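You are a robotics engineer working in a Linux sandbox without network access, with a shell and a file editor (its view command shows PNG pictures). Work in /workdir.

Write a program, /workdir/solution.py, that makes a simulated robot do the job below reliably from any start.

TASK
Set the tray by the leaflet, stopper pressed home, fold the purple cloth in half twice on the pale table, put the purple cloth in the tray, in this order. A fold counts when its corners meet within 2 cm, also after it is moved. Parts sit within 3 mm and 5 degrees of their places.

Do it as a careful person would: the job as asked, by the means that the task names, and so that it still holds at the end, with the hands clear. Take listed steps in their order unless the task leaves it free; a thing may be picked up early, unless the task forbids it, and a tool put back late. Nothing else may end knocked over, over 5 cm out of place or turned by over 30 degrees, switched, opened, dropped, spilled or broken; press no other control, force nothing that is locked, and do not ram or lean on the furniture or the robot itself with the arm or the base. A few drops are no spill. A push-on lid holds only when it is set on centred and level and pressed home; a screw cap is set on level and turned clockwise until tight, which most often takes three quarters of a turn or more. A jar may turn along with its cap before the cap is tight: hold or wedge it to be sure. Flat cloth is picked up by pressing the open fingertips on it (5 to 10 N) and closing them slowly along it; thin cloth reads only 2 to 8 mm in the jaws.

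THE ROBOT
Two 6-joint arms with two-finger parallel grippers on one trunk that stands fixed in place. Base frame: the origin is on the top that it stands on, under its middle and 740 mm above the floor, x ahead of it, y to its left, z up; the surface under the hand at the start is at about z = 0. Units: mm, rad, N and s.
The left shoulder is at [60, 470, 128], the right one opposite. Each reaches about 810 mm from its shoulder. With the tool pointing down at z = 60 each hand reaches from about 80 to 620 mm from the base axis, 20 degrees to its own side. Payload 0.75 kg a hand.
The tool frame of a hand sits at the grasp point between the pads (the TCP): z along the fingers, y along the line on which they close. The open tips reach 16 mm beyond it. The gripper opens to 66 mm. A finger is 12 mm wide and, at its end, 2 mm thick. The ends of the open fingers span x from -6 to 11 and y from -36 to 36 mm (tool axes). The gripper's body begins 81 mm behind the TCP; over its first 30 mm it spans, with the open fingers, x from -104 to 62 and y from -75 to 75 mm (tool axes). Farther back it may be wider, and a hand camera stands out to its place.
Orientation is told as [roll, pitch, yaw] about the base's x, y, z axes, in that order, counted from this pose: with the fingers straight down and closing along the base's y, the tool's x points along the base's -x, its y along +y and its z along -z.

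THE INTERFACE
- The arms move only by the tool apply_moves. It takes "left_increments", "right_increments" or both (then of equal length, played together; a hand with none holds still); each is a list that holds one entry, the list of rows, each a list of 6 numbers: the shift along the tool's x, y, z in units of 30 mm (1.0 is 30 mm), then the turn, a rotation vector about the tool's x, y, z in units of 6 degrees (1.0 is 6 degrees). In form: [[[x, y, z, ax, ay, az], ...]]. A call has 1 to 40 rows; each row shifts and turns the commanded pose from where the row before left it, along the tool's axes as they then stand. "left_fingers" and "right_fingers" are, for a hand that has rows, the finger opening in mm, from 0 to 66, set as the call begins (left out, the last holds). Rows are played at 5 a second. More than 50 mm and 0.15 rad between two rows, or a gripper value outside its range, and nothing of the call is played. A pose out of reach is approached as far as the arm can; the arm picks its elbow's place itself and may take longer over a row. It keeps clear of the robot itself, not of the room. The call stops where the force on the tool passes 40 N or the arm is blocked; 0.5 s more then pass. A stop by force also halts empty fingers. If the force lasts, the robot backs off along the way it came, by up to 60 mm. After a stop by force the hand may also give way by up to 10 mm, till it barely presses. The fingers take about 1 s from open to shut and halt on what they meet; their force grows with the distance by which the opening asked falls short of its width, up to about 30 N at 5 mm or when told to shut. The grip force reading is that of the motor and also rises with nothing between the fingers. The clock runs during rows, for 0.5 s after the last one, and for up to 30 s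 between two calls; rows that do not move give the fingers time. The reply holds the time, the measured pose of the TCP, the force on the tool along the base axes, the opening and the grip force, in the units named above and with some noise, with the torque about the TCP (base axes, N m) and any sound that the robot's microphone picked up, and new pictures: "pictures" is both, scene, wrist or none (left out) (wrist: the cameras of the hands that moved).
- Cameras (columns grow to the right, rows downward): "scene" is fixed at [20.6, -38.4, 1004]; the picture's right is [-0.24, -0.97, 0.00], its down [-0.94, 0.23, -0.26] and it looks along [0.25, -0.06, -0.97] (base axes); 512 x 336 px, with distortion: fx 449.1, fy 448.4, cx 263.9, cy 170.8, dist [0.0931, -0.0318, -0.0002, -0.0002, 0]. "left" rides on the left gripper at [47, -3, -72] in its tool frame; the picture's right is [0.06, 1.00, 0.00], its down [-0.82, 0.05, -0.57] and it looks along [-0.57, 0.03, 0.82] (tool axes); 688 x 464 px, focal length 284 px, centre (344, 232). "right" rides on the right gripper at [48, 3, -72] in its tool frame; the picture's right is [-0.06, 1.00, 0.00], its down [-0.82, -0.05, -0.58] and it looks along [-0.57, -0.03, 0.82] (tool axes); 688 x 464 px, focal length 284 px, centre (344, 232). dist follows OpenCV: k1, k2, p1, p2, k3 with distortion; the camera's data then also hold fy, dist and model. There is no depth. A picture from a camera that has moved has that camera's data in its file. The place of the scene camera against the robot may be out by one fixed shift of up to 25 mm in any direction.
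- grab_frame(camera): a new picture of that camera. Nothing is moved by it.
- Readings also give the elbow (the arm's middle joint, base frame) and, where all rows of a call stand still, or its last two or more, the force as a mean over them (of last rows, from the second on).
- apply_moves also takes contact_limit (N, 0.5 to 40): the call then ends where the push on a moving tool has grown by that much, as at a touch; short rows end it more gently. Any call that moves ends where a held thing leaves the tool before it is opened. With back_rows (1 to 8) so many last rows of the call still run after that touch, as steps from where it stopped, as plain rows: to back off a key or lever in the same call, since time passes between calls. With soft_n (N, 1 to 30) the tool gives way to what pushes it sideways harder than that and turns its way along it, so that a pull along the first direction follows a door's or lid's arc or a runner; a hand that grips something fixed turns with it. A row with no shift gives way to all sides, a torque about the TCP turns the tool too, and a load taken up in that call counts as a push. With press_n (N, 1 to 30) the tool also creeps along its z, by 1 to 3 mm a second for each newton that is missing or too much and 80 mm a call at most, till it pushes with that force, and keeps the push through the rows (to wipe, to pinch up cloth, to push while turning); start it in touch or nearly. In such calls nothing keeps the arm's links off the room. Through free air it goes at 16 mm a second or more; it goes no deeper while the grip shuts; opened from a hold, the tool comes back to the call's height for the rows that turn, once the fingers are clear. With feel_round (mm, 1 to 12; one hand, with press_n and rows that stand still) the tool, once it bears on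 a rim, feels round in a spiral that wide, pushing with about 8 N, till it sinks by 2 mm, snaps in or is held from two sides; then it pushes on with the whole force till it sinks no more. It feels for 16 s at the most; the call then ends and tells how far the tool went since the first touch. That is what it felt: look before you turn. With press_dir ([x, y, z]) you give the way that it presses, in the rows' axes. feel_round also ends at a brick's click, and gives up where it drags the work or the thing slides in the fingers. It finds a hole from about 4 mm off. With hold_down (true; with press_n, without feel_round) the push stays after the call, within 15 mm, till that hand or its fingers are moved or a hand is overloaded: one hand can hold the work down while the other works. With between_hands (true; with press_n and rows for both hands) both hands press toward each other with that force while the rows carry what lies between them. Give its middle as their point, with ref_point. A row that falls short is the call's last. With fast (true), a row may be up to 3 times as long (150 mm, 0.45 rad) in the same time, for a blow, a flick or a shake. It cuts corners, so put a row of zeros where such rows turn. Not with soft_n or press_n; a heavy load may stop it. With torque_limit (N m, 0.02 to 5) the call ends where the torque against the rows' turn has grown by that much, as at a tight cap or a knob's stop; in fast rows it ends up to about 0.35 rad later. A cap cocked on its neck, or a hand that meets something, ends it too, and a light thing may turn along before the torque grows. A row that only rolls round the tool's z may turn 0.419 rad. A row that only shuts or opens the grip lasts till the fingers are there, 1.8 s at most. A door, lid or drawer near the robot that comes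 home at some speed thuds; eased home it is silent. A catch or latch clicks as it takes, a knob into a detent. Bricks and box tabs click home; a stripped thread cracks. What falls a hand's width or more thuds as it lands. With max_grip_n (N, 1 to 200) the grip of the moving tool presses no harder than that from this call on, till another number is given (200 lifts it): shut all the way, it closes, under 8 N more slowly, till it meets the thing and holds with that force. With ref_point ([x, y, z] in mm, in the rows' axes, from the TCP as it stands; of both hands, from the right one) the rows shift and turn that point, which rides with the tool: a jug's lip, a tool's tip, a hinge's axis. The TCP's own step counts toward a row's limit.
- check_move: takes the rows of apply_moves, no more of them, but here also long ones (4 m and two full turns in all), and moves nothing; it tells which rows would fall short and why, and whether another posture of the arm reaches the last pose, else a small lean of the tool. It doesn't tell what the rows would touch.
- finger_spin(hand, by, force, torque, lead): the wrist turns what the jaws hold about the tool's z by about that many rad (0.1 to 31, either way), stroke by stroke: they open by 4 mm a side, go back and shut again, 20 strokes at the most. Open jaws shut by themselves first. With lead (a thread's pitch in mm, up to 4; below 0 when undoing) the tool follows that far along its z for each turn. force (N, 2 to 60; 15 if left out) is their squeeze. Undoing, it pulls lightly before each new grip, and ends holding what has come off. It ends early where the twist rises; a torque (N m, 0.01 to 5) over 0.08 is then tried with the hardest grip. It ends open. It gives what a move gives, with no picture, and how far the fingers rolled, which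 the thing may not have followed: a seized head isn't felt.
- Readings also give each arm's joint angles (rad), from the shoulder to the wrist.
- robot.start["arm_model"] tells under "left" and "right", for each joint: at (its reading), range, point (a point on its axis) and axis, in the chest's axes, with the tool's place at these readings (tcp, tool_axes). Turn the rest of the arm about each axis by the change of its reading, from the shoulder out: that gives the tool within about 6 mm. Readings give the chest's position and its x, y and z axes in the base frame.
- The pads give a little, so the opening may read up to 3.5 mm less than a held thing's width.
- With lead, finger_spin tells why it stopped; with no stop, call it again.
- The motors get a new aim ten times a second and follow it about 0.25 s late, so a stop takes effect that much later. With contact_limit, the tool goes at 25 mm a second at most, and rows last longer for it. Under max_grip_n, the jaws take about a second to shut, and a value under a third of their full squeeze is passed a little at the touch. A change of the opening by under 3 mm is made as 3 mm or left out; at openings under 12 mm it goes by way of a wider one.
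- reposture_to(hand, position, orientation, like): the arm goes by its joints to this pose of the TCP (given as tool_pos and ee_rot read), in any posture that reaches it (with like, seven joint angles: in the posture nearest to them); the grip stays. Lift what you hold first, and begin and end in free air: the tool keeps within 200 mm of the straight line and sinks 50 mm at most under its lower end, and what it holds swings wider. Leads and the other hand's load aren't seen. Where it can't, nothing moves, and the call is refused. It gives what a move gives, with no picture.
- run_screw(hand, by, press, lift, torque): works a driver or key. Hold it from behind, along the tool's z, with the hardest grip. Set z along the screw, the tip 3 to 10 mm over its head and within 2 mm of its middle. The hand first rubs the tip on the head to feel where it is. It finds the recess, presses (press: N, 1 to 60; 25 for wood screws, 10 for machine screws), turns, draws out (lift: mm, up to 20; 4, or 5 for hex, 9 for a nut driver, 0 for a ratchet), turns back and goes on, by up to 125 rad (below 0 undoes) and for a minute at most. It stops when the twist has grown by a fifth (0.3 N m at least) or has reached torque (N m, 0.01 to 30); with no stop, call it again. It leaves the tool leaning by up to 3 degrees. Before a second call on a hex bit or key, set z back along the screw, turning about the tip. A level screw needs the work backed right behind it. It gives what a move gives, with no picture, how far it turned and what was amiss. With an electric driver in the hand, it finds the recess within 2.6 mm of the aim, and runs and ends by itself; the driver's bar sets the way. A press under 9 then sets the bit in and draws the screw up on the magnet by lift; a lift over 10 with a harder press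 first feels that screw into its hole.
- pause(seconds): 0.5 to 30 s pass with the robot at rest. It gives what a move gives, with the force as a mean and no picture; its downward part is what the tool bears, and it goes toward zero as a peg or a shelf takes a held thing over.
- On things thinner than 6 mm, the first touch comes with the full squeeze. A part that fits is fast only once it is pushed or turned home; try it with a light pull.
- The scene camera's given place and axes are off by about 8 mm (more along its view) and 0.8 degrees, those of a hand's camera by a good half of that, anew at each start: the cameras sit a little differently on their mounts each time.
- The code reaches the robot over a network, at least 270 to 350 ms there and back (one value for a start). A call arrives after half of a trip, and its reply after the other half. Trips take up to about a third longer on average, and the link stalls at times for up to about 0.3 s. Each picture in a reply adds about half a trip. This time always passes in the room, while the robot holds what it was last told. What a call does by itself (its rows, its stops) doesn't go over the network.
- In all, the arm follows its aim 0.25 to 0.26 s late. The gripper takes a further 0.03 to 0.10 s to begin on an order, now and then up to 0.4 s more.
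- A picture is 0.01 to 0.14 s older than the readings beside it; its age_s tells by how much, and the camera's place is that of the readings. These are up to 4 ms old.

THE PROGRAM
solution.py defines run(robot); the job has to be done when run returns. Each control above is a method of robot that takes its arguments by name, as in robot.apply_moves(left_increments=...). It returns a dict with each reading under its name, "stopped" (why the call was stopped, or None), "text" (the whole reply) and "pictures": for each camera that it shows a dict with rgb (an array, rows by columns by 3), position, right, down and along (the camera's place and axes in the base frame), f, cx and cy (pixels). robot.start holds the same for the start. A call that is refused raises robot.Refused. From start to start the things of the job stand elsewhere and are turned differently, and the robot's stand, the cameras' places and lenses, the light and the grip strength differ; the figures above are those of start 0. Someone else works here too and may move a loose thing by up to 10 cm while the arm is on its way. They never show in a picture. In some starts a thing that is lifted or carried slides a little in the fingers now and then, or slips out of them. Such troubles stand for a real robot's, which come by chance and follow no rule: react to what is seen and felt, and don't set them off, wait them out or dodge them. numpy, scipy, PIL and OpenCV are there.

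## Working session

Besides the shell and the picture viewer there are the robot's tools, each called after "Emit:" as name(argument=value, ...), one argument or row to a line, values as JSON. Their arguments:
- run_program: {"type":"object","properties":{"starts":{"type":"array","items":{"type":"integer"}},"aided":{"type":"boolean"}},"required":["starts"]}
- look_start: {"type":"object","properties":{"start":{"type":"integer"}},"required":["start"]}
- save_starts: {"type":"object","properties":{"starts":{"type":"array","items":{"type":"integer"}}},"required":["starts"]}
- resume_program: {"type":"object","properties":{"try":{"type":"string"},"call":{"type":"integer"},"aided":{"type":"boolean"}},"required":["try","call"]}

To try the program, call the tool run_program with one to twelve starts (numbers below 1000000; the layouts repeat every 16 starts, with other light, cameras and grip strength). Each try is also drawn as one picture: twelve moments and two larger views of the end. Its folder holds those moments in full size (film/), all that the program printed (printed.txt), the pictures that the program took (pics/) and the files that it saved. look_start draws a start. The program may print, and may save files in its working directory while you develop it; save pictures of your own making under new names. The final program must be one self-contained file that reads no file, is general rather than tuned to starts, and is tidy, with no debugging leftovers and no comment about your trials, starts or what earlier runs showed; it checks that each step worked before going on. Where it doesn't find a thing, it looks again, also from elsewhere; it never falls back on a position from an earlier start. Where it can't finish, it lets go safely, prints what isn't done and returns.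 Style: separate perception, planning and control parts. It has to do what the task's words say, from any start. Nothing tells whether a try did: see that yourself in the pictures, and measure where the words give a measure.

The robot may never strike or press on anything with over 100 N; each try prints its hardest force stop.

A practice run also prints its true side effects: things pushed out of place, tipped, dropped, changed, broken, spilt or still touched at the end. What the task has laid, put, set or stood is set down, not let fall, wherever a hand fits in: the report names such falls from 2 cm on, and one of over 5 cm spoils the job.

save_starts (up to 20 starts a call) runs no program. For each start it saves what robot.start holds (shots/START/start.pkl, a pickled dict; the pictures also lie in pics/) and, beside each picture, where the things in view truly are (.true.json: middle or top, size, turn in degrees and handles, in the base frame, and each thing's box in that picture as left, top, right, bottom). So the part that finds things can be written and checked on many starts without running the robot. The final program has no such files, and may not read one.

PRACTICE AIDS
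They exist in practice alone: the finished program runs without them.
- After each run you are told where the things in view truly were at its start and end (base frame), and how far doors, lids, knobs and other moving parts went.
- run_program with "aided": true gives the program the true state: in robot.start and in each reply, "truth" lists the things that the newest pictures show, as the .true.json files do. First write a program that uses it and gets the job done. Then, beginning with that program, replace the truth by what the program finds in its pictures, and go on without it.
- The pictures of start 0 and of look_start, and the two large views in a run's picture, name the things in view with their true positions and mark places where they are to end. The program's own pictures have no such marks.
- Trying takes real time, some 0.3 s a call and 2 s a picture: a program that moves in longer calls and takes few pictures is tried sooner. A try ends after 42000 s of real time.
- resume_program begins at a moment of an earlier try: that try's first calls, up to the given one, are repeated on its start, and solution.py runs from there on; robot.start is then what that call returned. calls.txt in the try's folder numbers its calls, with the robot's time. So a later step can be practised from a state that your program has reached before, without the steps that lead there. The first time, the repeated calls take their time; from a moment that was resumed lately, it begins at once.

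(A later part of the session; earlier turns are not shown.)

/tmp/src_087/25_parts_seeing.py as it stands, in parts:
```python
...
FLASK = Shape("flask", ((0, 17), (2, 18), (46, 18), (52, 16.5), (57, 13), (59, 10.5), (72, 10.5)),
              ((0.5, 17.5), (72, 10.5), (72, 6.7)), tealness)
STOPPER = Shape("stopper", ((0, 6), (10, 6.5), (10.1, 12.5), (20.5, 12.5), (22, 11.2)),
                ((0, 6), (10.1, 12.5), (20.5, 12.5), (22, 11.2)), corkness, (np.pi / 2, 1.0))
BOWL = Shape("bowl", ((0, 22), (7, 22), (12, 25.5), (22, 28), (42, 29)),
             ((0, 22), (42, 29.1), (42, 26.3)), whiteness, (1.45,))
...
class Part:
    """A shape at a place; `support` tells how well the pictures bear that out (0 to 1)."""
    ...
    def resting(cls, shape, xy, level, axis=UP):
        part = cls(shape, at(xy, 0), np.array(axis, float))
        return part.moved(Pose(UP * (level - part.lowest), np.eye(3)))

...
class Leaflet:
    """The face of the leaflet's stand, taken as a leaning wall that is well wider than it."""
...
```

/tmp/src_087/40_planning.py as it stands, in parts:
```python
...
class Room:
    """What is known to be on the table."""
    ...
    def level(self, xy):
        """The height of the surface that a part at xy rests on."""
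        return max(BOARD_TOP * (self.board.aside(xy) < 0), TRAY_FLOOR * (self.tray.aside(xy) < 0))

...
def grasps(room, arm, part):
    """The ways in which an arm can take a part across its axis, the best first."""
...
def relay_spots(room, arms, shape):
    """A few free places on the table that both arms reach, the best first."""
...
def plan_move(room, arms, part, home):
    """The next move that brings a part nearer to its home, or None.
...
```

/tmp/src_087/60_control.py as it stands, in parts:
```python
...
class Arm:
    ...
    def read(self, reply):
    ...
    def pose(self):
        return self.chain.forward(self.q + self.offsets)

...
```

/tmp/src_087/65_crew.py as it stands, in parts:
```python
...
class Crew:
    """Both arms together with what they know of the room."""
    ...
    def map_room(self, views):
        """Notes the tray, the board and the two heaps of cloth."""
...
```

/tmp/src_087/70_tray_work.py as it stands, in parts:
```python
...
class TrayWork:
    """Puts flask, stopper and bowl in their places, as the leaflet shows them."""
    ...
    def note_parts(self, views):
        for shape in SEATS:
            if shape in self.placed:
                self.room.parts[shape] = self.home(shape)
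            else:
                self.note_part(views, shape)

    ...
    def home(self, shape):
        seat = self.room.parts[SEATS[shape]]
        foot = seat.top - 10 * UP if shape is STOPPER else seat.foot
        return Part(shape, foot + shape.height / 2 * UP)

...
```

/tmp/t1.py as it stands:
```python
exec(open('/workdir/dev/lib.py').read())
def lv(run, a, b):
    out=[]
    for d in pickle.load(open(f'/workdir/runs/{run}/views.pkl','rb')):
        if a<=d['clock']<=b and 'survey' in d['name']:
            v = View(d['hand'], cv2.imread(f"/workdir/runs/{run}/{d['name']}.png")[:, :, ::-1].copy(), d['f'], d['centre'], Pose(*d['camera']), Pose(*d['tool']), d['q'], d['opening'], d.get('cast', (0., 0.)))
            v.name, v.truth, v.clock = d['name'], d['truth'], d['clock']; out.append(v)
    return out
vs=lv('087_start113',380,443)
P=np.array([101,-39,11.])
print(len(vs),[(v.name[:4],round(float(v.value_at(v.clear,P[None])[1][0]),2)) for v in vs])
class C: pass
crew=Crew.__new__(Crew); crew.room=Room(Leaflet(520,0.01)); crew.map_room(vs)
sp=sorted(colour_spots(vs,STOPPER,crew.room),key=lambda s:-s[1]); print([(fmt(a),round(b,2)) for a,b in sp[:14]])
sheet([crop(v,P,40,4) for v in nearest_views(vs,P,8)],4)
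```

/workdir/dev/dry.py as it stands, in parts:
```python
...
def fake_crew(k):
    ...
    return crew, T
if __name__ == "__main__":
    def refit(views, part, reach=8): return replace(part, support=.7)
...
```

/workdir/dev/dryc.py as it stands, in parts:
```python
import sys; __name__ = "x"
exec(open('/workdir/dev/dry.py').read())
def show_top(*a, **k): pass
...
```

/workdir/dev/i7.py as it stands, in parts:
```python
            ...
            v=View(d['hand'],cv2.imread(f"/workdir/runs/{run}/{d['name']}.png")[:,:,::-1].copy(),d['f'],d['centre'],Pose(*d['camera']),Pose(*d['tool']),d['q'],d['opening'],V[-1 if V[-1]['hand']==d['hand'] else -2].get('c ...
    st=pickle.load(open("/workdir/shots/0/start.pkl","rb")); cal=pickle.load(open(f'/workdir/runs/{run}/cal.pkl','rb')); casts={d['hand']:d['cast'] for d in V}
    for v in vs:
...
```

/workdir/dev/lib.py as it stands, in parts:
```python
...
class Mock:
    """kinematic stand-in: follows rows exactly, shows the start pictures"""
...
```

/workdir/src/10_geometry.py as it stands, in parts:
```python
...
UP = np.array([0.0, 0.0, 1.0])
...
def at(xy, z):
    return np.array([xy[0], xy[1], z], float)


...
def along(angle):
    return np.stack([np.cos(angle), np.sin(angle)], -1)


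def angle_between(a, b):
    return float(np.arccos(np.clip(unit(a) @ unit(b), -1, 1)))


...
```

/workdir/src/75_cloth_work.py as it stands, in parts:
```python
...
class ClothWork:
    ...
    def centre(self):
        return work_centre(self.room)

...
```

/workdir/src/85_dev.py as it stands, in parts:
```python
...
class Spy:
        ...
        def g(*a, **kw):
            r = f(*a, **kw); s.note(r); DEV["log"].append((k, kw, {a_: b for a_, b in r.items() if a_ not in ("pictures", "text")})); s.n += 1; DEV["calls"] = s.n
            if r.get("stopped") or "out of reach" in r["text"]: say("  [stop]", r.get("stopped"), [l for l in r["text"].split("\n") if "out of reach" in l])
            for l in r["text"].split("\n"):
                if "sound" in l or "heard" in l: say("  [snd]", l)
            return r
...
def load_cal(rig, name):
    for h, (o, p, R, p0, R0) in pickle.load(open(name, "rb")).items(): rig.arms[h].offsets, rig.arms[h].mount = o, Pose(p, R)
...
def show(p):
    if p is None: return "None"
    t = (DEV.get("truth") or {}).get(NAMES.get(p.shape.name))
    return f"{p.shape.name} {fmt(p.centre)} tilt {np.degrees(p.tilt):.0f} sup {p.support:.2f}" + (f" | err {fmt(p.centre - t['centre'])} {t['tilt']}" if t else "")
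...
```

```bash
cd /workdir && cat src/45_cloth_planning.py
```

```text
# =============================================================================
# Planning: the cloth
# =============================================================================

TILT = 0.7          # how far the hands lean when they lay four layers, which a sharp bend would shift
TIP_INSET = 34.0    # of a pinch from the tip that it is to lift
SLOPE = 0.35        # of the ridge that rises behind a lifted pinch
NEAREST = 80.0      # how close the tips of two hands that lean apart can come
SCOOPS = [(19, 0.25), (21, 0.35), (18, 0.15), (22, 0.3)]    # depth and roll of the tries to take the packet


def work_centre(room):
    """The middle of the free stretch of table on which the cloth is spread."""
    centres = lattice([min(275.0, room.leaflet.foot - 195)], np.arange(-140.0, 80.0, 5.0))
    points = at_level(centres[:, None] + lattice(*[np.linspace(-0.5, 0.5, 7) * CLOTH] * 2), 5)
    gaps = np.minimum(room.tray.distance(points), room.board.distance(points) + 10).min(1)
    return centres[np.argmax(np.minimum(gaps, 45) - 0.1 * np.abs(centres[:, 1]))]


def leaning(room, arm, point, axes):
    """The tool pose with the tips at a point, swung from `axes` no more than reach and room ask."""
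    best, best_gap, bearing = None, -np.inf, arm.bearing(point)
    for lean in np.arange(0.0, 1.5, 0.05):
        for toward in (bearing, bearing + np.pi, heading(-point), 0.0)[:4 if 0 < lean < 0.7 else 1]:
            pose = tips_at(point, turn(lean * at(along(toward - np.pi / 2), 0)) @ axes)
            if arm.margin(pose) > 0.11:
                gap = room.clearance(pose.apply(HAND_BODY)).min()
                if gap > 20:
                    return pose
                if gap > best_gap + 2:
                    best, best_gap = pose, gap
    if best_gap < 3:
        raise Setback(f"the {arm.name} hand cannot reach {np.round(point)}")
    return best


def pinch_pose(room, arm, xy, line, prefer=None, roll=0.0):
    """The pose for a pinch at xy with the tool's x along a line, of the two ways round the better.

    Returns it with its yaw.
    """
    prefer = arm.bearing(xy) if prefer is None else prefer
    nearest = prefer + wrap(line - prefer, np.pi)
    level = max(room.level(xy + aside * along(line + np.pi / 2)) for aside in (-22, 0, 22))
    for yaw in (nearest, nearest - np.pi * np.sign(nearest - arm.bearing(xy))):
        for lean in np.arange(0.0, 0.9, 0.05):
            toward = yaw + np.pi * (np.cos(yaw - arm.bearing(xy)) < 0)
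            pose = tips_at(at(xy, level), turn(roll * at(along(line), 0)) @ hand_axes(yaw, lean, toward))
            if (min(arm.margin(pose), arm.margin(pose.shifted(70 * UP))) > 0.1
                    and room.clearance(pose.apply(HAND_BODY)).min() > 10):
                return pose, yaw
    raise Setback(f"the {arm.name} hand cannot pinch at {np.round(xy)}")


def finger_room(room, xy, line, span):
    """The room round both open tips of a pinch: on the table, on the board or in the compartment."""
    feet = xy + np.outer((-0.5, 0, 0.5), span * along(line + np.pi / 2))
    return np.maximum(room.clearance(at_level(feet, 18), board=False), -room.compartment.aside(feet)).min()


@dataclass
class Grip:
    """A place at which the cloth is to be pinched, and the heading from there into it."""
    xy: np.ndarray
    body: float
    at_tip: bool = True

    @property
    def spot(self):
        return self.xy + TIP_INSET * self.at_tip * along(self.body)


def grip_merit(room, arm, grip):
    """Rates how well a hand gets at a grip: 0 is ideal, None is not possible."""
    gap = finger_room(room, grip.spot, grip.body, 44)
    if gap < 12 + 8 * grip.at_tip:
        return None
    try:
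        pose = pinch_pose(room, arm, grip.spot, grip.body)[0]
    except Setback:
        return None
    return min(gap - 30, 0) / 20 - angle_between(pose.R[:, 2], -UP)


def first_grips(room, arms, top):
    """Hands and grips by which cloth in any state can be lifted, the tip that sticks out most first."""
    middle, depths = work_centre(room), top.sample(top.depth, top.spots)
    tips = [top.tip(along(angle)) for angle in np.radians(np.arange(0, 360, 15))]
    tips = [tip for k, tip in enumerate(tips) if k == 0 or dist(tip, tips[k - 1]) > 12]
    heart, inner = top.spots[np.argmax(depths)], top.spots[depths > min(22, 0.8 * depths.max())]
    grips = [(np.linalg.norm((tip - heart) / (28, 20)), Grip(tip, top.inward(tip, 60))) for tip in tips]
    grips += [(-dist(spot, middle) / 300, Grip(spot, room.tray.yaw + quarter * np.pi / 2, False))
              for spot in inner[::len(inner) // 40 + 1] for quarter in (0, 1)]
    choices = [(worth, "left" if grip.xy[1] > middle[1] else "right", grip) for worth, grip in grips]
    merits = [grip_merit(room, arms[hand], grip) for _, hand, grip in choices]
    order = sorted((-choices[k][0] - merit, k) for k, merit in enumerate(merits) if merit is not None)
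    return [choices[k][1:] for _, k in order]


def corner_grip(top, tip, toward):
    """The grip for a flap's crease on one hem of a corner; the tip itself if that hem is not straight."""
    corner = top.corner(tip)
    way, inward = corner.hem(toward)
    line = corner.point + (FLAP + np.arange(-20, 21, 4))[:, None] * along(way)
    say("hem", top.sample(top.depth, line), top.sample(top.depth, [corner.point]))  #D
    if np.abs(top.sample(top.depth, line)).max() > 8:
        return Grip(tip, top.inward(tip, 60))
    return Grip(corner.point + FLAP * along(way), inward, False)


def crowding(width):
    """How far two hands that face each other have to lean back, to work so close together."""
    return 0.4 * (width < 240)


def laying_path(start, end, length, height, brush=45):
    """Points for laying down what hangs `length` below the tips, from `start` to `end`.

    The hem is brushed along the table first, so that it trails and does not curl under.
    """
    way = end - start
    first = min(1 - (length - brush - height + 12) / np.linalg.norm(way), 0.5)
    shares = [0, *np.linspace(first, 1, 6)]
    heights = [length + 8, *np.linspace(length - brush, height, 6)]
    return [at(start, length + 30)] + [at(start + share * way, z) for share, z in zip(shares, heights)]


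def sweeping_path(start, end, length, height):
    """Like a laying path, but arched, so that a curled hem is dragged open from its first touch on."""
    drops = np.array([0, 0.06, 0.14, 0.24, 0.4, 0.6, 0.8, 1])
    return [at(start, length + 30)] + [at(end + (1 - drop) ** 2.6 * (start - end), length + drop * (height - length))
                                       for drop in drops]


def tilting(way, angle):
    """The turn that leans a hand toward the way in which it lays, so that its fingers trail."""
    return turn(angle * at(along(way + np.pi / 2), 0))


@dataclass
class Station:
    """A place on the way of a crease that both hands hold."""
    middle: np.ndarray
    across: float       # heading from the right hand to the left
    tilt: np.ndarray

    def tips(self, side, width):
        return self.middle + at(side * width / 2 * along(self.across), 0)


@dataclass
class Drape:
    """Both hands lift a crease by its ends, and lay what hangs from it down along a path."""
    path: list
    across: float
    tilt: float = 0.0

    @property
    def way(self):
        return heading((self.path[-1] - self.path[0])[:2])

    def stations(self, middle, across):
        """The stations on the way up from where the crease lies, and those on the way down."""
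        lays = self.path[1:] + [self.path[-1] + at(18 * along(self.way), -2)]
        lifts = [at(middle, 70), *np.linspace(at(middle, self.path[0][2] + 15), self.path[0], 7)]
        headings = across + np.linspace(-1 / 6, 1, 8).clip(0) * wrap(self.across - across)
        return ([Station(point, turned, np.eye(3)) for point, turned in zip(lifts, headings)],
                [Station(point, self.across, tilting(self.way, self.tilt * (k > 0)))
                 for k, point in enumerate(lays)])


def closed_side(room):
    """The side toward which the first fold is laid."""
    return "left" if work_centre(room)[1] > -25 else "right"


def plan_drape(room, folds, way):
    """How the cloth is laid that is to have so many folds.

    Open, it is laid ahead (way 1) or back (-1); with one fold, to one side; with two, ahead.
    """
    centre, side = work_centre(room), SIDE[closed_side(room)]
    if folds == 0:
        start = np.array([85 if way > 0 else min(centre[0] + 190, room.leaflet.foot - 45), centre[1]])
        return Drape(sweeping_path(start, centre + (100 * way, 0), CLOTH - 42, 8), np.pi / 2)
    if folds == 1:
        path = laying_path(centre - (0, 100 * side), centre + (0, 65 * side), CLOTH / 2 - 15, 8)
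        return Drape(path, np.pi * (side < 0))
    return Drape(laying_path(centre - (150, 0), centre + (20, 0), CLOTH / 2 - 17, 12, 28), np.pi / 2, TILT)


def crease_ends(room, top, sheet, folds, laid):
    """Where the hands pinch the crease that gives so many folds; for none, that of a flap."""
    ahead = laid * ((FLAP, CLOTH / 2, sheet.size[0] / 2)[folds] - sheet.size[0] / 2)
    ends = {}
    for hand, side in SIDE.items():
        outward = along(sheet.yaw + side * np.pi / 2)
        inset = 10 if folds < 2 else 6 if hand == closed_side(room) else 23
        ends[hand] = top.edge(sheet.point(ahead, 0), outward) - inset * outward
    show_top(top, "Tends", list(ends.values()))  #D
    return ends


def crease_poses(room, arms, ends):
    """Poses for pinching both ends of a crease. Hands that are close together lean apart."""
    poses = {}
    for hand, xy in ends.items():
        inward = heading(ends[OTHER[hand]] - xy)
        if dist(*ends.values()) > 235:
            poses[hand] = pinch_pose(room, arms[hand], xy, inward, inward)[0]
        else:
            twist = wrap(inward + np.pi - arms[hand].bearing(xy - (45, 0)))
            yaw = inward + np.pi - twist + np.clip(twist, -2.85, 2.85)
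            poses[hand] = tips_at(at(xy, 0), hand_axes(yaw, 0.35, yaw + np.pi))
    return poses


def sloping(poses, high):
    """The poses at the ends of a crease when one end has been lifted, as though all were one piece."""
    top, foot = (poses[hand].apply(TIPS) for hand in (high, OTHER[high]))
    slope, lifted = tilting(heading(foot - top), SLOPE), top + dist(top, foot) * np.sin(SLOPE) * UP
    return {hand: Pose(lifted + slope @ (pose.p - top), slope @ pose.R) for hand, pose in poses.items()}


def check_room(room, pose, opening):
    if room.clearance(pose.apply(finger_points(opening))).min() < 1:
        say("NOTE", "no room")  #D
        raise Setback("there is no room for the fingers")


def stroking_poses(room, arm, corner, gap):
    """Poses by opening: one finger tip pins the cloth behind a turned-over corner, the other skims outward."""
    outward, poses = corner.bisector + np.pi, {}
    pin = at(corner.point - max(gap + 40, 2 * gap + 18) * along(outward), 0)
    axes = pinch_pose(room, arm, pin[:2], outward + np.pi / 2)[0].R
    for opening in (16, 30, 42, 54, FULL_OPEN):
        slope = tilting(outward, -3 / opening)
        poses[opening] = tips_at(pin + slope @ at(opening / 2 * along(outward), 0), slope @ axes)
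    check_room(room, poses[FULL_OPEN], FULL_OPEN)
    return poses


def bending_poses(room, arm, corner, tip):
    """Poses to take a standing corner by its faces, bend it back over the hanging cloth, and lay it down.

    A sharp bend sets in the cloth. It is undone only by bending well past flat.
    """
    outward = corner.bisector + np.pi
    foot = at(tip[:2] - np.clip(16 - tip[2], 0, 8) * along(outward), max(tip[2] - 11, 3))
    axes = pinch_pose(room, arm, foot[:2], outward + np.pi / 2)[0].R
    poses = [leaning(room, arm, foot + at(out * along(outward), up), tilting(outward, tilt) @ axes)
             for out, up, tilt in ((0, 0, 0), (-10, 25, 0.4), (-68, 80, 1.2), (-15, 35, 0.7), (2, 2, 0.55))]
    check_room(room, poses[0], 36)
    check_room(room, poses[-1], 12)
    return poses


def scoop_poses(axes, edge, outward, depth, roll):
    """Poses by opening: one finger tip stays `depth` within an edge, the other sweeps in along the table."""
    pin, way = at(edge - depth * along(outward), -0.5), at(np.cos(roll) * along(outward), np.sin(roll))
    return {opening: tips_at(pin + opening / 2 * way, axes)
            for opening in (depth + 9, depth + 3, depth - 3, 6)}


def stowing_path(room, start, way):
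    """Points for drawing the packet by its last fold over the rim, and the headings that it takes on."""
    box = room.compartment
    ends = [start, start + 70 * along(way), box.point(-220, 0), box.point(-24, 0)]
    shares = np.linspace(0, 1, 14)[1:, None]
    curve = sum(weight * shares ** k * (1 - shares) ** (3 - k) * end
                for k, (weight, end) in enumerate(zip((1, 3, 3, 1), ends)))
    path = [at(xy, min(25 + 15 * k, 65)) for k, xy in enumerate(curve)]
    path += [at(box.point(26, 0), 30), at(box.point(52, 0), TRAY_FLOOR + 7)]
    tail, ways = start - 75 * along(way), []
    for point in path:
        ways.append(heading(point[:2] - tail))
        tail = point[:2] - 75 * along(ways[-1])
    return path, np.array(ways)
```

```bash
cd /workdir && cat src/75_cloth_work.py src/90_main.py
```

```text
# =============================================================================
# Control: the cloth
# =============================================================================

class Rumpled(Setback):
    """The cloth has to be spread anew. Its argument is the view that shows this."""


@dataclass
class Hold:
    """A hand's pinch on the cloth."""
    axes: np.ndarray    # of the hand when it pinched
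    body: float         # heading from the pinch into the cloth at that time
    span: float         # the opening for letting go

    def axes_for(self, body, lean=0.0):
        """The hand's axes at which the cloth leaves the pinch toward a heading, leaning back from it."""
        return tilting(body, -lean) @ turn((body - self.body) * UP) @ self.axes


class ClothWork:
    """Spreads the cloth, folds it twice and lays it in the tray."""

    def __init__(self, crew):
        self.crew, self.rig, self.arms, self.room = crew, crew.rig, crew.arms, crew.room
        self.holds = {}
        self.misses = 0
        self.laid = 1

    @property
    def centre(self):
        return work_centre(self.room)

    # ---- looking -------------------------------------------------------------

    def overview(self):
        """The cloth from above, from four places over the work area."""
        views, (x, y) = [], self.centre
        self.rise(HANDS)
        for ahead in (-70, 60):
            self.rig.move({hand: Pose(np.array([x + ahead, y + 150 * side, 245]),
                                      hand_axes(-side * np.pi / 2, 0.08)) for hand, side in SIDE.items()},
                          fingers=dict.fromkeys(HANDS, FULL_OPEN), rest=2, pictures="wrist")
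            views += [self.rig.picture(hand) for hand in HANDS]
        [keep(v, "over") for v in views]; show_top(TopView(views), "Tover"); say("overview", cl())  #D
        return TopView(views)

    def wide_view(self):
        """The cloth wherever it lies."""
        self.crew.park(*HANDS)
        return TopView(self.crew.look_round(SURVEY))

    def close_view(self, hand, xy, yaw, height=120):
        """The cloth round a place, from one hand."""
        pose = leaning(self.room, self.arms[hand], at(xy - 25 * along(yaw), height), hand_axes(yaw))
        return TopView([self.crew.look(hand, pose, opening=FULL_OPEN)], self.room.level(xy) + 1.5)

    def tray_view(self):
        """The cloth in the tray, looking along each of its four edges from straight above."""
        box, views = self.room.compartment, []
        for quarter, aside in ((0, 70), (0, -70), (1, 80), (1, -80)):
            yaw = wrap(box.yaw, np.pi / 2) + quarter * np.pi / 2
            xy = box.centre - 30 * along(yaw) + aside * along(yaw + np.pi / 2)
            stand = leaning(self.room, self.arms["right"], at(xy, 170), hand_axes(yaw))
            views.append(self.crew.look("right", stand, opening=FULL_OPEN))
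        return TopView(views, TRAY_FLOOR + 2.5, True)

    # ---- handling ------------------------------------------------------------

    def rise(self, hands, level=110):
        low = {hand: raised(self.arms[hand], self.arms[hand].pose, level) for hand in hands
               if self.arms[hand].pose.p[2] < level - 10}
        if low:
            self.rig.move(low)

    def touch_down(self, poses, span):
        """Presses open finger tips on the cloth. Returns the poses that are then commanded."""
        def lifted(heights):
            return {hand: pose.shifted(heights[hand] * UP) for hand, pose in poses.items()}

        self.rig.move({hand: route(self.room, self.arms[hand], pose, hand_points(span))
                       for hand, pose in lifted(dict.fromkeys(poses, 60)).items()},
                      fingers=dict.fromkeys(poses, span))
        self.rig.move(lifted(dict.fromkeys(poses, 25)))
        self.rig.settle(lifted(dict.fromkeys(poses, 25)), 1.0, 2)
        depths = dict.fromkeys(poses, -1.5)
        for _ in range(5):
            pressed = lifted(depths)
            self.rig.move(pressed, step=10, touching=True)
            lags = {hand: self.arms[hand].pose.p[2] - pressed[hand].p[2] for hand in poses}
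            light = [hand for hand in poses
                     if lags[hand] < 2 or lags[hand] < 5.5 and self.arms[hand].force[2] < 6]
            if not light:
                break
            for hand in light:
                depths[hand] -= max(3.2 - lags[hand], 1.5)
        return pressed

    def lift_off(self, poses):
        """Lifts shut fingers just clear of the table. Returns the hands that hold cloth."""
        for _ in range(3):
            if not self.rig.move({hand: pose.shifted(10 * UP) for hand, pose in poses.items()}, step=8,
                                 rest=4, fingers=dict.fromkeys(poses, 0), touching=True):
                break
        for hand in poses:
            self.arms[hand].rebase(None, None)
        return [hand for hand in poses if self.arms[hand].opening > 1.0]

    def pinch(self, poses, span):
        """Pinches the cloth up with one hand or both. Returns the hands that hold it."""
        self.touch_down(poses, span)
        t0 = DEV["clock"]; down = [(self.arms[h].tips - poses[h].apply(TIPS), self.arms[h].force[2]) for h in poses]  #D
        self.rig.fingers(dict.fromkeys(poses, 0), rows=2)
        first = [self.arms[h].opening for h in poses]  #D
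        holding = self.lift_off(poses)
        say("pinch", list(poses), span, down, DEV["clock"] - t0, first, [self.arms[h].opening for h in poses])  #D
        return holding

    def make_way(self, holder, xy):
        """Leans a hand that holds the cloth back from a place at which the other hand is to work."""
        arm = self.arms[holder]
        lean = 1.3 * crowding(dist(arm.tips[:2], xy))
        if lean and holder in self.holds:
            axes = tilting(heading(arm.tips[:2] - xy), lean) @ hand_axes(arm.pose.yaw)
            self.rig.move({holder: leaning(self.room, arm, arm.tips, axes)})

    def take(self, hand, grip):
        """Looks closely and pinches the cloth; a tip is pinched across the line that halves it."""
        arm, body, prefer = self.arms[hand], grip.body, None if grip.at_tip else grip.body
        self.make_way(OTHER[hand], grip.spot)
        for span in (40, 44, 50, 56):
            yaw = pinch_pose(self.room, arm, grip.spot, body, prefer)[1]
            top = self.close_view(hand, grip.xy + 25 * grip.at_tip * along(body), yaw)
            if grip.at_tip:
                grip = Grip(top.tip(-along(body), grip.xy), body)
            spot = top.pinch_spot(grip.spot, body, span, 5 if grip.at_tip else 7)
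            xy = grip.xy; show_top(top, "aim", [spot], box=(max(0, int(xy[0]) - 90), max(0, int(xy[0]) - 90) + 180, int(xy[1]) - 90, int(xy[1]) + 90))  #D
            if finger_room(self.room, spot, body, span) < 10:
                break
            pose, prefer = pinch_pose(self.room, arm, spot, body, yaw)
            self.make_way(OTHER[hand], spot)
            if self.pinch({hand: pose}, span):
                self.holds[hand] = Hold(hand_axes(prefer), body, span)
                return
        raise Setback("the cloth cannot be pinched up")

    def carry(self, paths, bodies, step=20, rest=1, tilts=None, lean=0.0):
        """Moves the pinches through points; the cloth is to leave them toward the given headings."""
        poses = {}
        for hand, points in paths.items():
            axes = [self.holds[hand].axes_for(body, lean) for body in np.broadcast_to(bodies[hand], len(points))]
            poses[hand] = [leaning(self.room, self.arms[hand], point, tilt @ upright)
                           for point, upright, tilt in zip(points, axes, tilts or itertools.repeat(np.eye(3)))]
        self.rig.move(poses, step=step, rest=rest)
        say("holding", [(h, self.arms[h].opening, self.arms[h].grip) for h in paths])  #D
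        if any(self.arms[hand].opening < 1.0 for hand in paths):
            raise Setback("the cloth has slipped out of the fingers")

    def drape(self, folds, width, way=1):
        """Lifts the crease that the hands hold `width` apart, lays the cloth down by it and lets go."""
        left, right = (self.arms[hand].tips[:2] for hand in HANDS)
        plan, self.laid = plan_drape(self.room, folds, way), way
        lifts, lays = plan.stations((left + right) / 2, heading(left - right))
        for stations, step, rest in ((lifts, 20, 5), (lays, 15, 1)):
            self.carry({hand: [station.tips(side, width) for station in stations]
                        for hand, side in SIDE.items()},
                       {hand: [station.across + np.pi * (side > 0) for station in stations]
                        for hand, side in SIDE.items()},
                       step, rest, [station.tilt for station in stations], 0.0 if folds else crowding(width))
            say("hung" if rest > 1 else "laid", folds, way, self.arms["left"].tips, cl()); rest > 1 and scene(self.rig, "hung")  #D
        if plan.tilt:
            self.release(HANDS, False)
        else:
            self.stroke_down(HANDS, plan.way)

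    def stroke_down(self, hands, way, length=30):
        """Lets go of a crease that has been laid, and strokes it flat toward a heading."""
        arms = {hand: self.arms[hand] for hand in hands}
        self.rig.fingers({hand: max(arm.opening + 9, 12) for hand, arm in arms.items()}, rows=2)
        self.rig.move({hand: leaning(self.room, arm, arm.tips + at(length * along(way), 6), arm.pose.R)
                       for hand, arm in arms.items()}, step=10, touching=True)
        self.draw_back(hands, dict.fromkeys(hands, 22))

    def draw_back(self, hands, fingers=None):
        for hand in hands:
            del self.holds[hand]
        self.rig.move({hand: raised(self.arms[hand], backed_off(self.arms[hand].pose, 70), 0)
                       for hand in hands}, step=20, fingers=fingers)

    def release(self, hands, press=True):
        """Lets go and draws back; with `press`, the tips open along the table."""
        if press:
            self.rig.move({hand: tips_at(at(self.arms[hand].tips, 0.0), self.arms[hand].pose.R)
                           for hand in hands}, step=8, touching=True)
        self.rig.fingers({hand: self.holds[hand].span for hand in hands}, rows=2)
        self.draw_back(hands)

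    def lay_aside(self):
        """After a setback: lowers what the hands still hold over the work area, and lets go."""
        (x, y), self.holds = self.centre, {}
        holding = [hand for hand, arm in self.arms.items() if arm.shut and 0.6 < arm.opening < 14]
        try:
            if len(holding) == 1 and self.arms[holding[0]].tips[2] > 40:
                hand, arm = holding[0], self.arms[holding[0]]
                self.crew.park(OTHER[hand])
                axes, end = hand_axes(arm.pose.yaw), (x, y + 70 * SIDE[hand])
                points = at(arm.tips, max(arm.tips[2], 300)), at(end, 300), at(end, 50)
                self.rig.move({hand: [leaning(self.room, arm, point, axes) for point in points]}, step=20)
        except Setback:
            pass
        self.crew.put_everything_down()

    def move_off(self, part):
        """Lifts the heap off a part, or just away if the part is unknown, and lowers it elsewhere."""
        room, heap = self.room, self.room.cloth
        if not len(heap.base):
            raise Setback("the cloth cannot be seen")
        near = heap.base.mean(0) if part is None else part.centre[:2]
        spots = heap.base[(heap.distance(at_level(heap.base, 28)) < 2)
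                          & (room.clearance(at_level(heap.base, 30)) > 28)]
        xy = min(spots if len(spots) else heap.base, key=lambda spot: dist(spot, near))
        hand = "left" if xy[1] > -10 else "right"
        self.crew.park(OTHER[hand])
        line = heading(near - xy)
        try:
            pose, yaw = pinch_pose(room, self.arms[hand], xy, line)
        except Setback:
            line = self.arms[hand].bearing(xy)
            pose, yaw = pinch_pose(room, self.arms[hand], xy, line)
        if not (self.pinch({hand: pose}, 40) or self.pinch({hand: pose}, 50)):
            raise Setback("the cloth cannot be pinched up")
        self.holds[hand] = Hold(hand_axes(yaw), line, 44)
        places, gaps = room.free_spots((250, 400), (-140, 80), cloth=False)
        gaps = np.minimum(gaps, np.linalg.norm(places - near, axis=1) - 30)
        place = places[np.argmax(np.minimum(gaps, 130) + 0.15 * places[:, 0])]
        self.carry({hand: [at(xy, 160), at(xy, 340), at(place, 370)]}, {hand: line}, 20, 3)
        self.carry({hand: [at(place, 200), at(place, 55)]}, {hand: line})
        self.release([hand], False)

    # ---- spreading -----------------------------------------------------------

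    def stretch_out(self, hand, hang=375):
        """Lays the cloth out in a line by one pinch. Returns a view, its far tip and its length."""
        side, (x, y), arm = SIDE[hand], self.centre, self.arms[hand]
        body = {hand: -side * np.pi / 2}
        start, end = np.array([x - 30, y - side * 110]), np.array([x - 30, y + side * (hang - 75)])
        self.crew.park(OTHER[hand])
        lift = 300 if self.room.tray.aside(arm.tips) < -10 and arm.tips[2] < 35 else 120
        self.carry({hand: [at(arm.tips, lift), at((x - 30, y), hang + 45)]}, body, 30, 4)
        self.carry({hand: laying_path(start, end, hang, 50)}, body, 25)
        stand = np.array([x - 30, y + side * min(10, hang - 290)])
        top = self.close_view(OTHER[hand], stand, side * np.pi / 2, 200)
        tip = top.far_tip(arm.tips[:2], body[hand])
        length = dist(tip, arm.tips[:2]) + 0.5 * arm.tips[2]
        show_top(top, "Tline", [tip]); say("line", hand, length, cl())  #D
        if side * tip[1] > 55 and length < min(hang - 60, 290):
            return self.stretch_out(hand, max(length + 30, 200))
        return top, tip, length

    def change_over(self, holder, grip):
        """One hand lets go, and the other takes the cloth if it can. Returns the hand that holds it then."""
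        taker = holder if grip_merit(self.room, self.arms[OTHER[holder]], grip) is None else OTHER[holder]
        self.release([holder], False)
        self.crew.park(OTHER[taker])
        self.take(taker, grip)
        return taker

    def lay_diagonal(self, hand, ahead):
        """Lays the cloth that is held near two opposite corners down ahead (1) or back (-1).

        Frees one hand. Returns a view and the tip that the cloth trails, a corner between those two.
        """
        other, side, (x, y) = OTHER[hand], SIDE[hand], self.centre
        width = dist(self.arms[hand].tips, self.arms[other].tips)
        lanes = {hand: y + side * width / 2, other: y - side * width / 2}
        bodies = {hand: -side * (np.pi / 2 + 0.33 * ahead), other: side * (np.pi / 2 + 0.83 * ahead)}
        start, end = (115, x + 130) if ahead > 0 else (x + 150, x - 130)
        self.carry({name: [at((x, lane), 260)] for name, lane in lanes.items()}, bodies, 25, 4,
                   lean=crowding(width))
        self.carry({name: laying_path(np.array([start, lanes[name]]), np.array([end, lanes[name]]), 210, height)
< truncated lines 281-295 >
...r, first)
        self.holds[other].body = corner.hem(way)[1]
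        top, tip = self.lay_diagonal(hand, np.cos(way))
        second = corner_grip(top, tip, SIDE[hand] * np.pi / 2)
        reach = dist(top.corner(tip).point, self.arms[other].tips[:2])
        show_top(top, "Tpair", [second.xy]); say("pair", reach, "sm"[int(way > 1)] + "ht"[first.at_tip] + "ht"[second.at_tip] + "x="[int(top.is_striped_along(second.body, tip, 80))] * (not second.at_tip), cl())  #D
        if second.at_tip or not (215 < reach < 315 and top.is_striped_along(second.body, tip, 80)):
            return self.change_over(other, Grip(tip, top.inward(tip, 60)))
        self.take(hand, second)
        sure = reach > 245 and not first.at_tip
        self.drape(0, min(CLOTH - 26, np.inf if sure else dist(self.arms[hand].tips, self.arms[other].tips)))
        return None

    def spread(self, top):
        """Goes hand over hand until the cloth lies in a long line, and opens it out from there."""
        grips = first_grips(self.room, self.arms, top)
        if not grips:
            raise Setback("the cloth lies where the fingers cannot take it")
        hand, grip = grips[self.misses % len(grips)]
        self.misses += 1
        show_top(top, "Tfirst", [grip.xy]); say("SPREAD", self.misses, hand, grip.xy, grip.at_tip, len(grips), cl())  #D
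        self.crew.park(OTHER[hand])
        self.take(hand, grip)
        enough = 305
        for _ in range(10):
            top, tip, length = self.stretch_out(hand)
            self.misses = 0
            if length < enough:
                hand, enough = self.change_over(hand, Grip(tip, top.inward(tip, 60))), max(enough - 35, 235)
            else:
                hand, enough = self.open_out(hand, top, tip), 270
            if not hand:
                return
        raise Setback("no two corners of the cloth can be found")

    # ---- smoothing -----------------------------------------------------------

    def stroke_out(self, hand, corner, gap):
        """Opens a corner that is turned over: one finger pins the cloth, the other sweeps outward."""
        arm = self.arms[hand]
        (span, first), *steps = stroking_poses(self.room, arm, corner, gap).items()
        push = self.touch_down({hand: first}, span)[hand].p - first.p
        for opening, pose in steps:
            self.rig.move({hand: pose.shifted(push)}, fingers={hand: opening}, touching=True)
        self.rig.move({hand: backed_off(arm.pose, 30)}, step=15, touching=True)
        arm.rebase(None, None)
        say("stroked", cl())  #D

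    def bend_back(self, hand, corner, tip):
        """Takes the curl out of a corner whose tip stands up."""
        arm = self.arms[hand]
        grip, *path = bending_poses(self.room, arm, corner, tip)
        self.crew.travel(hand, grip.shifted(30 * UP), opening=36)
        self.rig.settle({hand: grip.shifted(30 * UP)}, 1.0, 2)
        self.rig.move({hand: grip}, step=10, touching=True)
        self.rig.fingers({hand: 0}, rows=2)
        self.rig.fingers({hand: 0}, rows=2)
        say("grabbed", arm.opening, arm.tips - grip.apply(TIPS)); keep(self.rig.look(hand), "ear")  #D
        if arm.opening > 0.5:
            self.rig.move({hand: path[:2]}, step=10, rest=2, touching=True)
            keep(self.rig.look(hand), "ear")  #D
            self.rig.move({hand: path[2:]}, step=10, touching=True)
        self.rig.fingers({hand: 12}, rows=2)
        self.rig.move({hand: backed_off(arm.pose, 60)}, step=15, touching=True)
        arm.rebase(None, None)
        say("bent", true_tip(corner))  #D

    def straighten(self, hand, corner, gap):
        """Flattens a corner that falls short by `gap`, provided that it is curled upward."""
        self.crew.park(OTHER[hand])
        if gap > 28:
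            self.stroke_out(hand, corner, gap)
        if gap > 14:
            self.stroke_out(hand, corner, min(gap, 24))
        yaw = pinch_pose(self.room, self.arms[hand], corner.point, corner.bisector + np.pi / 2)[1]
        stands = [at(corner.point + inward * along(corner.bisector) + 20 * along(yaw), 45) for inward in (118, 52)]
        tip = standing_tip([self.crew.look(hand, leaning(self.room, self.arms[hand], stand, hand_axes(yaw)),
                                           opening=FULL_OPEN) for stand in stands], corner)
        if tip is not None:
            self.bend_back(hand, corner, tip)

    def open_view(self):
        """An overview of the cloth lying open. It folds well only if the first fold runs along the stripes."""
        top = self.overview()
        if not (top.opened and top.is_striped_along(np.pi / 2, top.opened.centre, 150)
                and top.bluntness(self.laid) < 45):
            raise Rumpled(top)
        return top

    def straightened_view(self):
        """An overview of the open cloth, after its free corners have been flattened as far as they can be."""
        top = self.open_view()
        if top.bluntness(self.laid) < EAR:
            return top
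        for hand, corner in top.free_corners(self.laid).items():
            if top.gap(corner.point) >= EAR:
                with suppress(Setback):
                    self.straighten(hand, corner, top.gap(corner.point))
        return self.open_view()

    def smooth(self):
        """Turns the open cloth over until its free hem and the one on its flap have both been seen clean.

        A hem with a corner that is curled under is next laid the other way, which turns it up.
        """
        flap_is_clean = flap_is_curled = False
        for turns in range(14):
            top = self.straightened_view()
            curled = self.laid > 0 and top.bluntness(1) > EAR + 1 + turns / 3
            clean = self.laid > 0 and not curled and top.hems_are_straight(1)
            if clean and flap_is_clean and top.opened.size[0] > CLOTH - FLAP - 13:
                return top
            if turns > 3 and not (top.hems_are_straight(self.laid) or curled or self.laid < 0):
                raise Rumpled(top)
            if self.fold(top, top.opened, 0, -1 if flap_is_curled else 1):
                flap_is_clean, flap_is_curled = clean, curled
        raise Rumpled(self.overview())

    # ---- folding and stowing -------------------------------------------------

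    def still_there(self, top, poses):
        """Brings the hands over their poses and looks whether the cloth lies as it did."""
        self.rig.move({hand: pose.shifted(60 * UP) for hand, pose in poses.items()}, pictures="wrist")
        [keep(self.rig.picture(hand), "hover") for hand in poses]  #D
        return TopView([self.rig.picture(hand) for hand in poses]).agrees_with(top)

    def take_crease(self, poses, bodies):
        """Pinches a single layer with both hands."""
        holding = self.pinch(poses, 44)
        if len(holding) < 2:
            holding += self.pinch({hand: pose for hand, pose in poses.items() if hand not in holding}, 48)
        self.holds = {hand: Hold(poses[hand].R, bodies[hand], 44) for hand in holding}

    def take_ridge(self, poses, bodies):
        """Takes two layers with both hands.

        Only where the layers are joined does a pinch get both. Lifted there, they rise into a
        ridge. The other hand runs its fingers down this, to sharpen it, and clamps its foot.
        """
        first = closed_side(self.room)
        second = OTHER[first]
        if not (self.pinch({first: poses[first]}, 50) or self.pinch({first: poses[first]}, 50)):
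            return
        self.holds[first] = Hold(poses[first].R, bodies[first], 14)
        ridge = sloping(poses, first)
        crest = ridge[first].apply(TIPS) - ridge[second].apply(TIPS)
        run = crest - NEAREST * unit(crest)
        self.rig.move({first: ridge[first], second: ridge[second].shifted(40 * UP)}, step=10)
        for height, opening, share in ((5, 56, 1), (8, 30, 1), (11, 12, 1), (16, 12, 0), (18, 0, 0)):
            lifted = {first: ridge[first].shifted(1.12 * height * UP),
                      second: ridge[second].shifted(height * UP + share * run)}
            self.rig.move(lifted, step=10 if opening > 50 else 2, fingers={second: opening}, touching=True)
            keep(self.rig.look(second), "tent"); say("tent", self.arms[first].opening, self.arms[second].opening, cl())  #D
        self.rig.fingers({second: 0}, rows=2)
        if self.arms[second].opening > 1.0:
            self.holds[second] = Hold(poses[second].R, bodies[second], 14)
        keep(self.rig.look(first), "two")  #D

    def fold(self, top, sheet, folds, way=1):
        """Lays the cloth anew so that it has so many folds; with none, ahead (way 1) or back (-1).

        Returns False if it has been left lying, because it was moved or a pinch has failed.
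        """
        ends = crease_ends(self.room, top, sheet, folds, self.laid)
        poses = crease_poses(self.room, self.arms, ends)
        for hand, pose in poses.items():
            self.crew.travel(hand, pose.shifted((0, SIDE[hand] * 110, 90)), opening=FULL_OPEN)
        if self.still_there(top, poses):
            take = self.take_crease if folds < 2 else self.take_ridge
            take(poses, {hand: heading(ends[OTHER[hand]] - ends[hand]) for hand in HANDS})
        taken = len(self.holds) == 2
        if taken:
            self.drape(folds, dist(*ends.values()) - 2, way)
        elif self.holds:
            self.release(list(self.holds))
        self.rig.move({hand: raised(arm, arm.pose.shifted((0, SIDE[hand] * 100, 0)), 130)
                       for hand, arm in self.arms.items()})
        return taken

    def scoop(self, poses, outward):
        """Clamps all layers of a fold: the inner finger stays put and the outer one sweeps the edge up."""
        arm, lead, ((span, first), *steps, (_, last)) = self.arms["right"], 0.0, poses.items()
        push, out = self.touch_down({"right": first}, span)["right"].p - first.p, at(along(outward), 0)
        for opening, pose in steps:
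            self.rig.move({"right": pose.shifted(push - lead * out)}, fingers={"right": opening}, touching=True)
            lead = np.clip(lead + 0.7 * (arm.tips - pose.apply(TIPS)) @ out, -4, 6)
            say("step", arm.opening, arm.tips - pose.apply(TIPS), arm.force)  #D
        self.rig.move({"right": last.shifted(push - lead * out)}, fingers={"right": 0}, touching=True, rest=4)
        self.rig.fingers({"right": 0}, rows=2)
        self.lift_off({"right": arm.pose})
        keep(self.rig.look("right"), "scoop"); say("scooped", arm.opening, spread(), cl())  #D

    def stow(self, top, sheet, depth, roll):
        """Carries the packet by its last fold into the tray. Returns False if it is still on the table."""
        arm, outward = self.arms["right"], sheet.yaw
        edge = top.edge(sheet.centre, along(outward))
        pose, yaw = pinch_pose(self.room, arm, edge, outward + np.pi / 2, roll=roll)
        self.crew.park("left")
        self.crew.travel("right", pose.shifted(70 * UP), opening=FULL_OPEN)
        if not self.still_there(top, {"right": pose}):
            return False
        self.scoop(scoop_poses(pose.R, edge, outward, depth, roll), outward)
        self.holds["right"] = Hold(hand_axes(yaw), outward + np.pi, 14)
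        if not 1.5 < arm.opening < 5.6:
            self.stroke_down(["right"], outward)
            return False
        path, ways = stowing_path(self.room, arm.tips[:2], outward)
        self.carry({"right": path}, {"right": ways + np.pi}, 14)
        keep(self.rig.look("right"), "scoop"); say("over", spread(), cl())  #D
        self.stroke_down(["right"], ways[-1], 24)
        return True

    def is_stowed(self):
        """Whether the cloth lies within the compartment, with the outline of a good double fold."""
        top = self.tray_view()
        show_top(top, "Ttray", box=(40, 560, -520, 230)); say("tray", cl())  #D
        return bool(top.folded(2)) and self.room.compartment.aside(top.outline).max() < 3

    def fold_and_stow(self, before_stowing):
        """Folds the open cloth twice and lays it in the tray, looking at it after each step."""
        folds, scoops = 0, list(SCOOPS)
        top = self.smooth()
        sheet = top.opened
        for _ in range(8):
            if folds < 2:
                folds += self.fold(top, sheet, folds + 1)
            else:
                before_stowing()
                if self.stow(top, sheet, *scoops.pop(0)):
                    if self.is_stowed():
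                        return
                    raise Setback("the cloth does not lie well in the tray")
            top = self.overview()
            sheet = top.folded(folds, 1.0) if folds else top.opened and top.hems_are_straight(1) and top.opened
            if not sheet or not scoops:
                break
        raise Rumpled(top)

    def do(self, before_stowing):
        """Starts afresh from spreading until the folded cloth is seen in the tray."""
        top = None
        for _ in range(24):
            if DEV["clock"] > DEV["until"]: break  #D
            self.room.cloth = None
            try:
                if not top:
                    self.lay_aside()
                self.spread(top or self.wide_view())
                self.fold_and_stow(before_stowing)
                say("DONE", spread())  #D
                if DEV["clock"] < DEV["again"]: top = None; continue  #D
                return
            except Rumpled as rumpled:
                top = rumpled.args[0]
            except Setback:
                say("SETBACK", sys.exc_info()[1])  #D
                top = None
        raise Unfinished("the cloth is not folded twice and in the tray")


# =============================================================================
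# The job
# =============================================================================

def do_job(crew, left_to_do):
    views = crew.calibrate()
    crew.map_room(views)
    tray, cloth = TrayWork(crew, views), ClothWork(crew)

    def check_tray():
        if not tray.confirm():
            tray.look_again()
            tray.set_tray(cloth.move_off)
            crew.room.cloth = None

    tray.set_tray(cloth.move_off)
    check_tray()
    left_to_do.pop(0)
    say("TRAY SET", cloth.centre); pickle.dump(room_state(crew), open("room.pkl", "wb"))  #D
    cloth.do(check_tray)
    check_tray()
    left_to_do.pop(0)


def run(robot):
    robot = Spy(robot)  #D
    crew = Crew(robot)
    left_to_do = ["setting the tray", "folding the cloth and putting it in the tray"]
    try:
        do_job(crew, left_to_do)
    except (Unfinished, robot.Refused) as problem:
        print(f"Not done: {' and '.join(left_to_do)} ({problem}).")
    try:
        crew.put_everything_down()
        if crew.room and crew.room.shirt:
            crew.park(*HANDS)
    except (Unfinished, robot.Refused) as problem:
        print(f"The hands could not be parked ({problem}).")
    say("END", left_to_do, spread(), cl())  #D
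```

```bash
cd /workdir && cat > dev/grid.py <<'E'
import sys; args=sys.argv[1:]; sys.argv=sys.argv[:1]
src=open('/workdir/dev/dry.py').read(); exec(src[:src.index('if __name__')])
crew,T=fake_crew(int(args[0])); room=crew.room
shape={'s':STOPPER,'f':FLASK,'b':BOWL}[args[1]]
TrayWork.note_parts=lambda *a:None
w=TrayWork(crew,[])
if shape is not FLASK: room.parts[FLASK]=w.home(FLASK)
axes={'up':UP,'down':-UP,'l0':at(along(0.3),0),'l1':at(along(1.9),0),'l2':at(along(3.3),0)}
for x,y in eval(args[2]):
    row=[]
    for n in args[3].split(','):
        p=Part.resting(shape,np.array([x,y],float),room.level(np.array([x,y],float)),axes[n]); room.parts[shape]=p; t=time.time()
        m=plan_move(room,crew.arms,p,w.home(shape))
        row.append(f"{n}:"+("NONE(%d)"%sum(len(grasps(room,a,p)) for a in crew.arms.values()) if not m else "%s %.1f t%.0f"%(m.hand[0],m.merit,np.degrees(m.target.tilt)))+" %.0fs"%(time.time()-t))
    print(x,y,' | '.join(row),flush=True)
E
(timeout 500 python3 dev/grid.py 1 s "[(101,-39),(70,0),(60,60),(80,110)]" up,down,l0,l1 > /tmp/g1.txt &  timeout 500 python3 dev/grid.py 3 s "[(114,-33),(90,30),(50,-90),(130,0)]" up,down,l0,l1 > /tmp/g2.txt; wait); cat /tmp/g1.txt /tmp/g2.txt
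```

```text
101 -39 up:r -1.1 t0 5s | down:r -4.3 t90 11s | l0:r -3.5 t0 1s | l1:r -2.2 t90 9s
70 0 up:l -3.0 t0 2s | down:r -4.3 t90 11s | l0:r -3.5 t0 1s | l1:NONE(0) 11s
60 60 up:l -3.1 t0 2s | down:r -4.4 t90 11s | l0:l -3.5 t0 1s | l1:l -3.5 t0 1s
80 110 up:r -1.1 t0 1s | down:r -4.3 t90 11s | l0:l -3.6 t0 1s | l1:l -3.6 t0 1s
114 -33 up:r -1.1 t0 6s | down:r -4.3 t90 11s | l0:r -3.5 t0 2s | l1:r -2.2 t90 9s
90 30 up:r -1.7 t0 4s | down:r -4.3 t90 11s | l0:l -3.5 t0 1s | l1:l -5.6 t0 0s
50 -90 up:r -1.5 t0 3s | down:r -4.3 t90 11s | l0:r -3.5 t0 1s | l1:r -2.9 t90 9s
130 0 up:r -0.6 t0 2s | down:r -4.3 t90 11s | l0:l -3.5 t0 1s | l1:r -2.2 t90 9s
```

```bash
cd /workdir && cat > /tmp/t3.py <<'E'
import sys; args=sys.argv[1:]; sys.argv=sys.argv[:1]
src=open('/workdir/dev/dry.py').read(); exec(src[:src.index('if __name__')])
s=open('/tmp/t1.py').read(); exec(s[s.index('def lv'):s.index('vs=lv')])
for run,a,b in (('087_start113',305,378),('087_start115',219,255)):
    vs=lv(run,a,b)
    crew=Crew(Mock(0)); load_cal(crew.rig,f'/workdir/runs/{run}/cal.pkl'); crew.room=Room(Leaflet(520,0.01)); crew.map_room(vs); room=crew.room
    w=TrayWork(crew,vs); w.placed.add(FLASK); w.handled[STOPPER]=np.array([149,40.]); w.note_parts(vs)
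    p=room.parts[STOPPER]; print(show(p), relay_spots(room,crew.arms,STOPPER))
    for q in (p,Part.resting(STOPPER,p.centre[:2],0,-UP)):
        room.parts[STOPPER]=q
        m=plan_move(room,crew.arms,q,w.home(STOPPER)); print([[round(angle_between(g.pose.R[:,2],-UP),2) for g in grasps(room,a,q)] for a in crew.arms.values()], m and (m.hand,m.merit,m.target.centre,m.target.tilt))
E
python3 /tmp/t3.py 2>&1 | cut -c1-600
```

```text
found flask [426 -463 44] tilt 0 sup 0.79
found stopper [103 -34 8.3] tilt 177 sup 0.59
found bowl [332 75 21.6] tilt 0 sup 0.72
found stopper [103 -34 8.3] tilt 177 sup 0.59
found bowl [332 75 21.6] tilt 0 sup 0.72
stopper [103 -34 8.3] tilt 177 sup 0.59 [array([150.,  40.]), array([210.,  40.]), array([150., -20.])]
[[], []] None
[[0.78, 0.78, 0.78, 0.78, 0.78, 0.78, 0.78, 0.78, 0.78, 0.85, 0.78, 0.85, 0.85, 0.85, 0.85], [0.78, 0.78, 0.78, 0.78, 0.78, 0.78, 0.78, 0.78, 0.78, 0.78, 0.85, 0.78, 0.85, 0.78, 0.85, 0.78, 0.85, 0.78, 0.85, 0.85, 0.85, 0.78, 0.78, 0.85]] ('right', np.float64(-4.498188693737767), array([210. ,  40. ,  12.5]), 1.5707963267948966)
found flask [405 -469 42] tilt 0 sup 0.74
found stopper [304 -510 12.2] tilt 108 sup 0.61
found bowl [444 28.9 22.4] tilt 1 sup 0.66
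found stopper [115 -34 10.2] tilt 176 sup 0.56
found bowl [444 28.9 22.4] tilt 1 sup 0.66
stopper [115 -34 10.2] tilt 176 sup 0.56 [array([150.,  40.]), array([150., -40.]), array([190.,   0.])]
[[0.06, 0.06, 0.06, 0.06, 0.06, 0.06, 0.06, 0.06, 0.06], [0.06, 0.06, 0.06, 0.06, 0.06, 0.06, 0.06, 0.06, 0.06]] None
[[0.0, 0.0, 0.78, 0.78, 0.78, 0.78, 0.78, 0.78, 0.78, 0.78, 0.78, 0.85, 0.78, 0.85, 0.85, 0.85, 0.85, 0.85, 0.78, 0.78], [0.0, 0.0, 0.78, 0.78, 0.78, 0.78, 0.78, 0.78, 0.78, 0.78, 0.78, 0.78, 0.85, 0.78, 0.85, 0.78, 0.78, 0.85, 0.85, 0.85, 0.85, 0.78, 0.85, 0.78, 0.78, 0.85]] ('right', np.float64(-4.305319261129337), array([190. ,   0. ,  12.3]), 1.5707963267948966)
```

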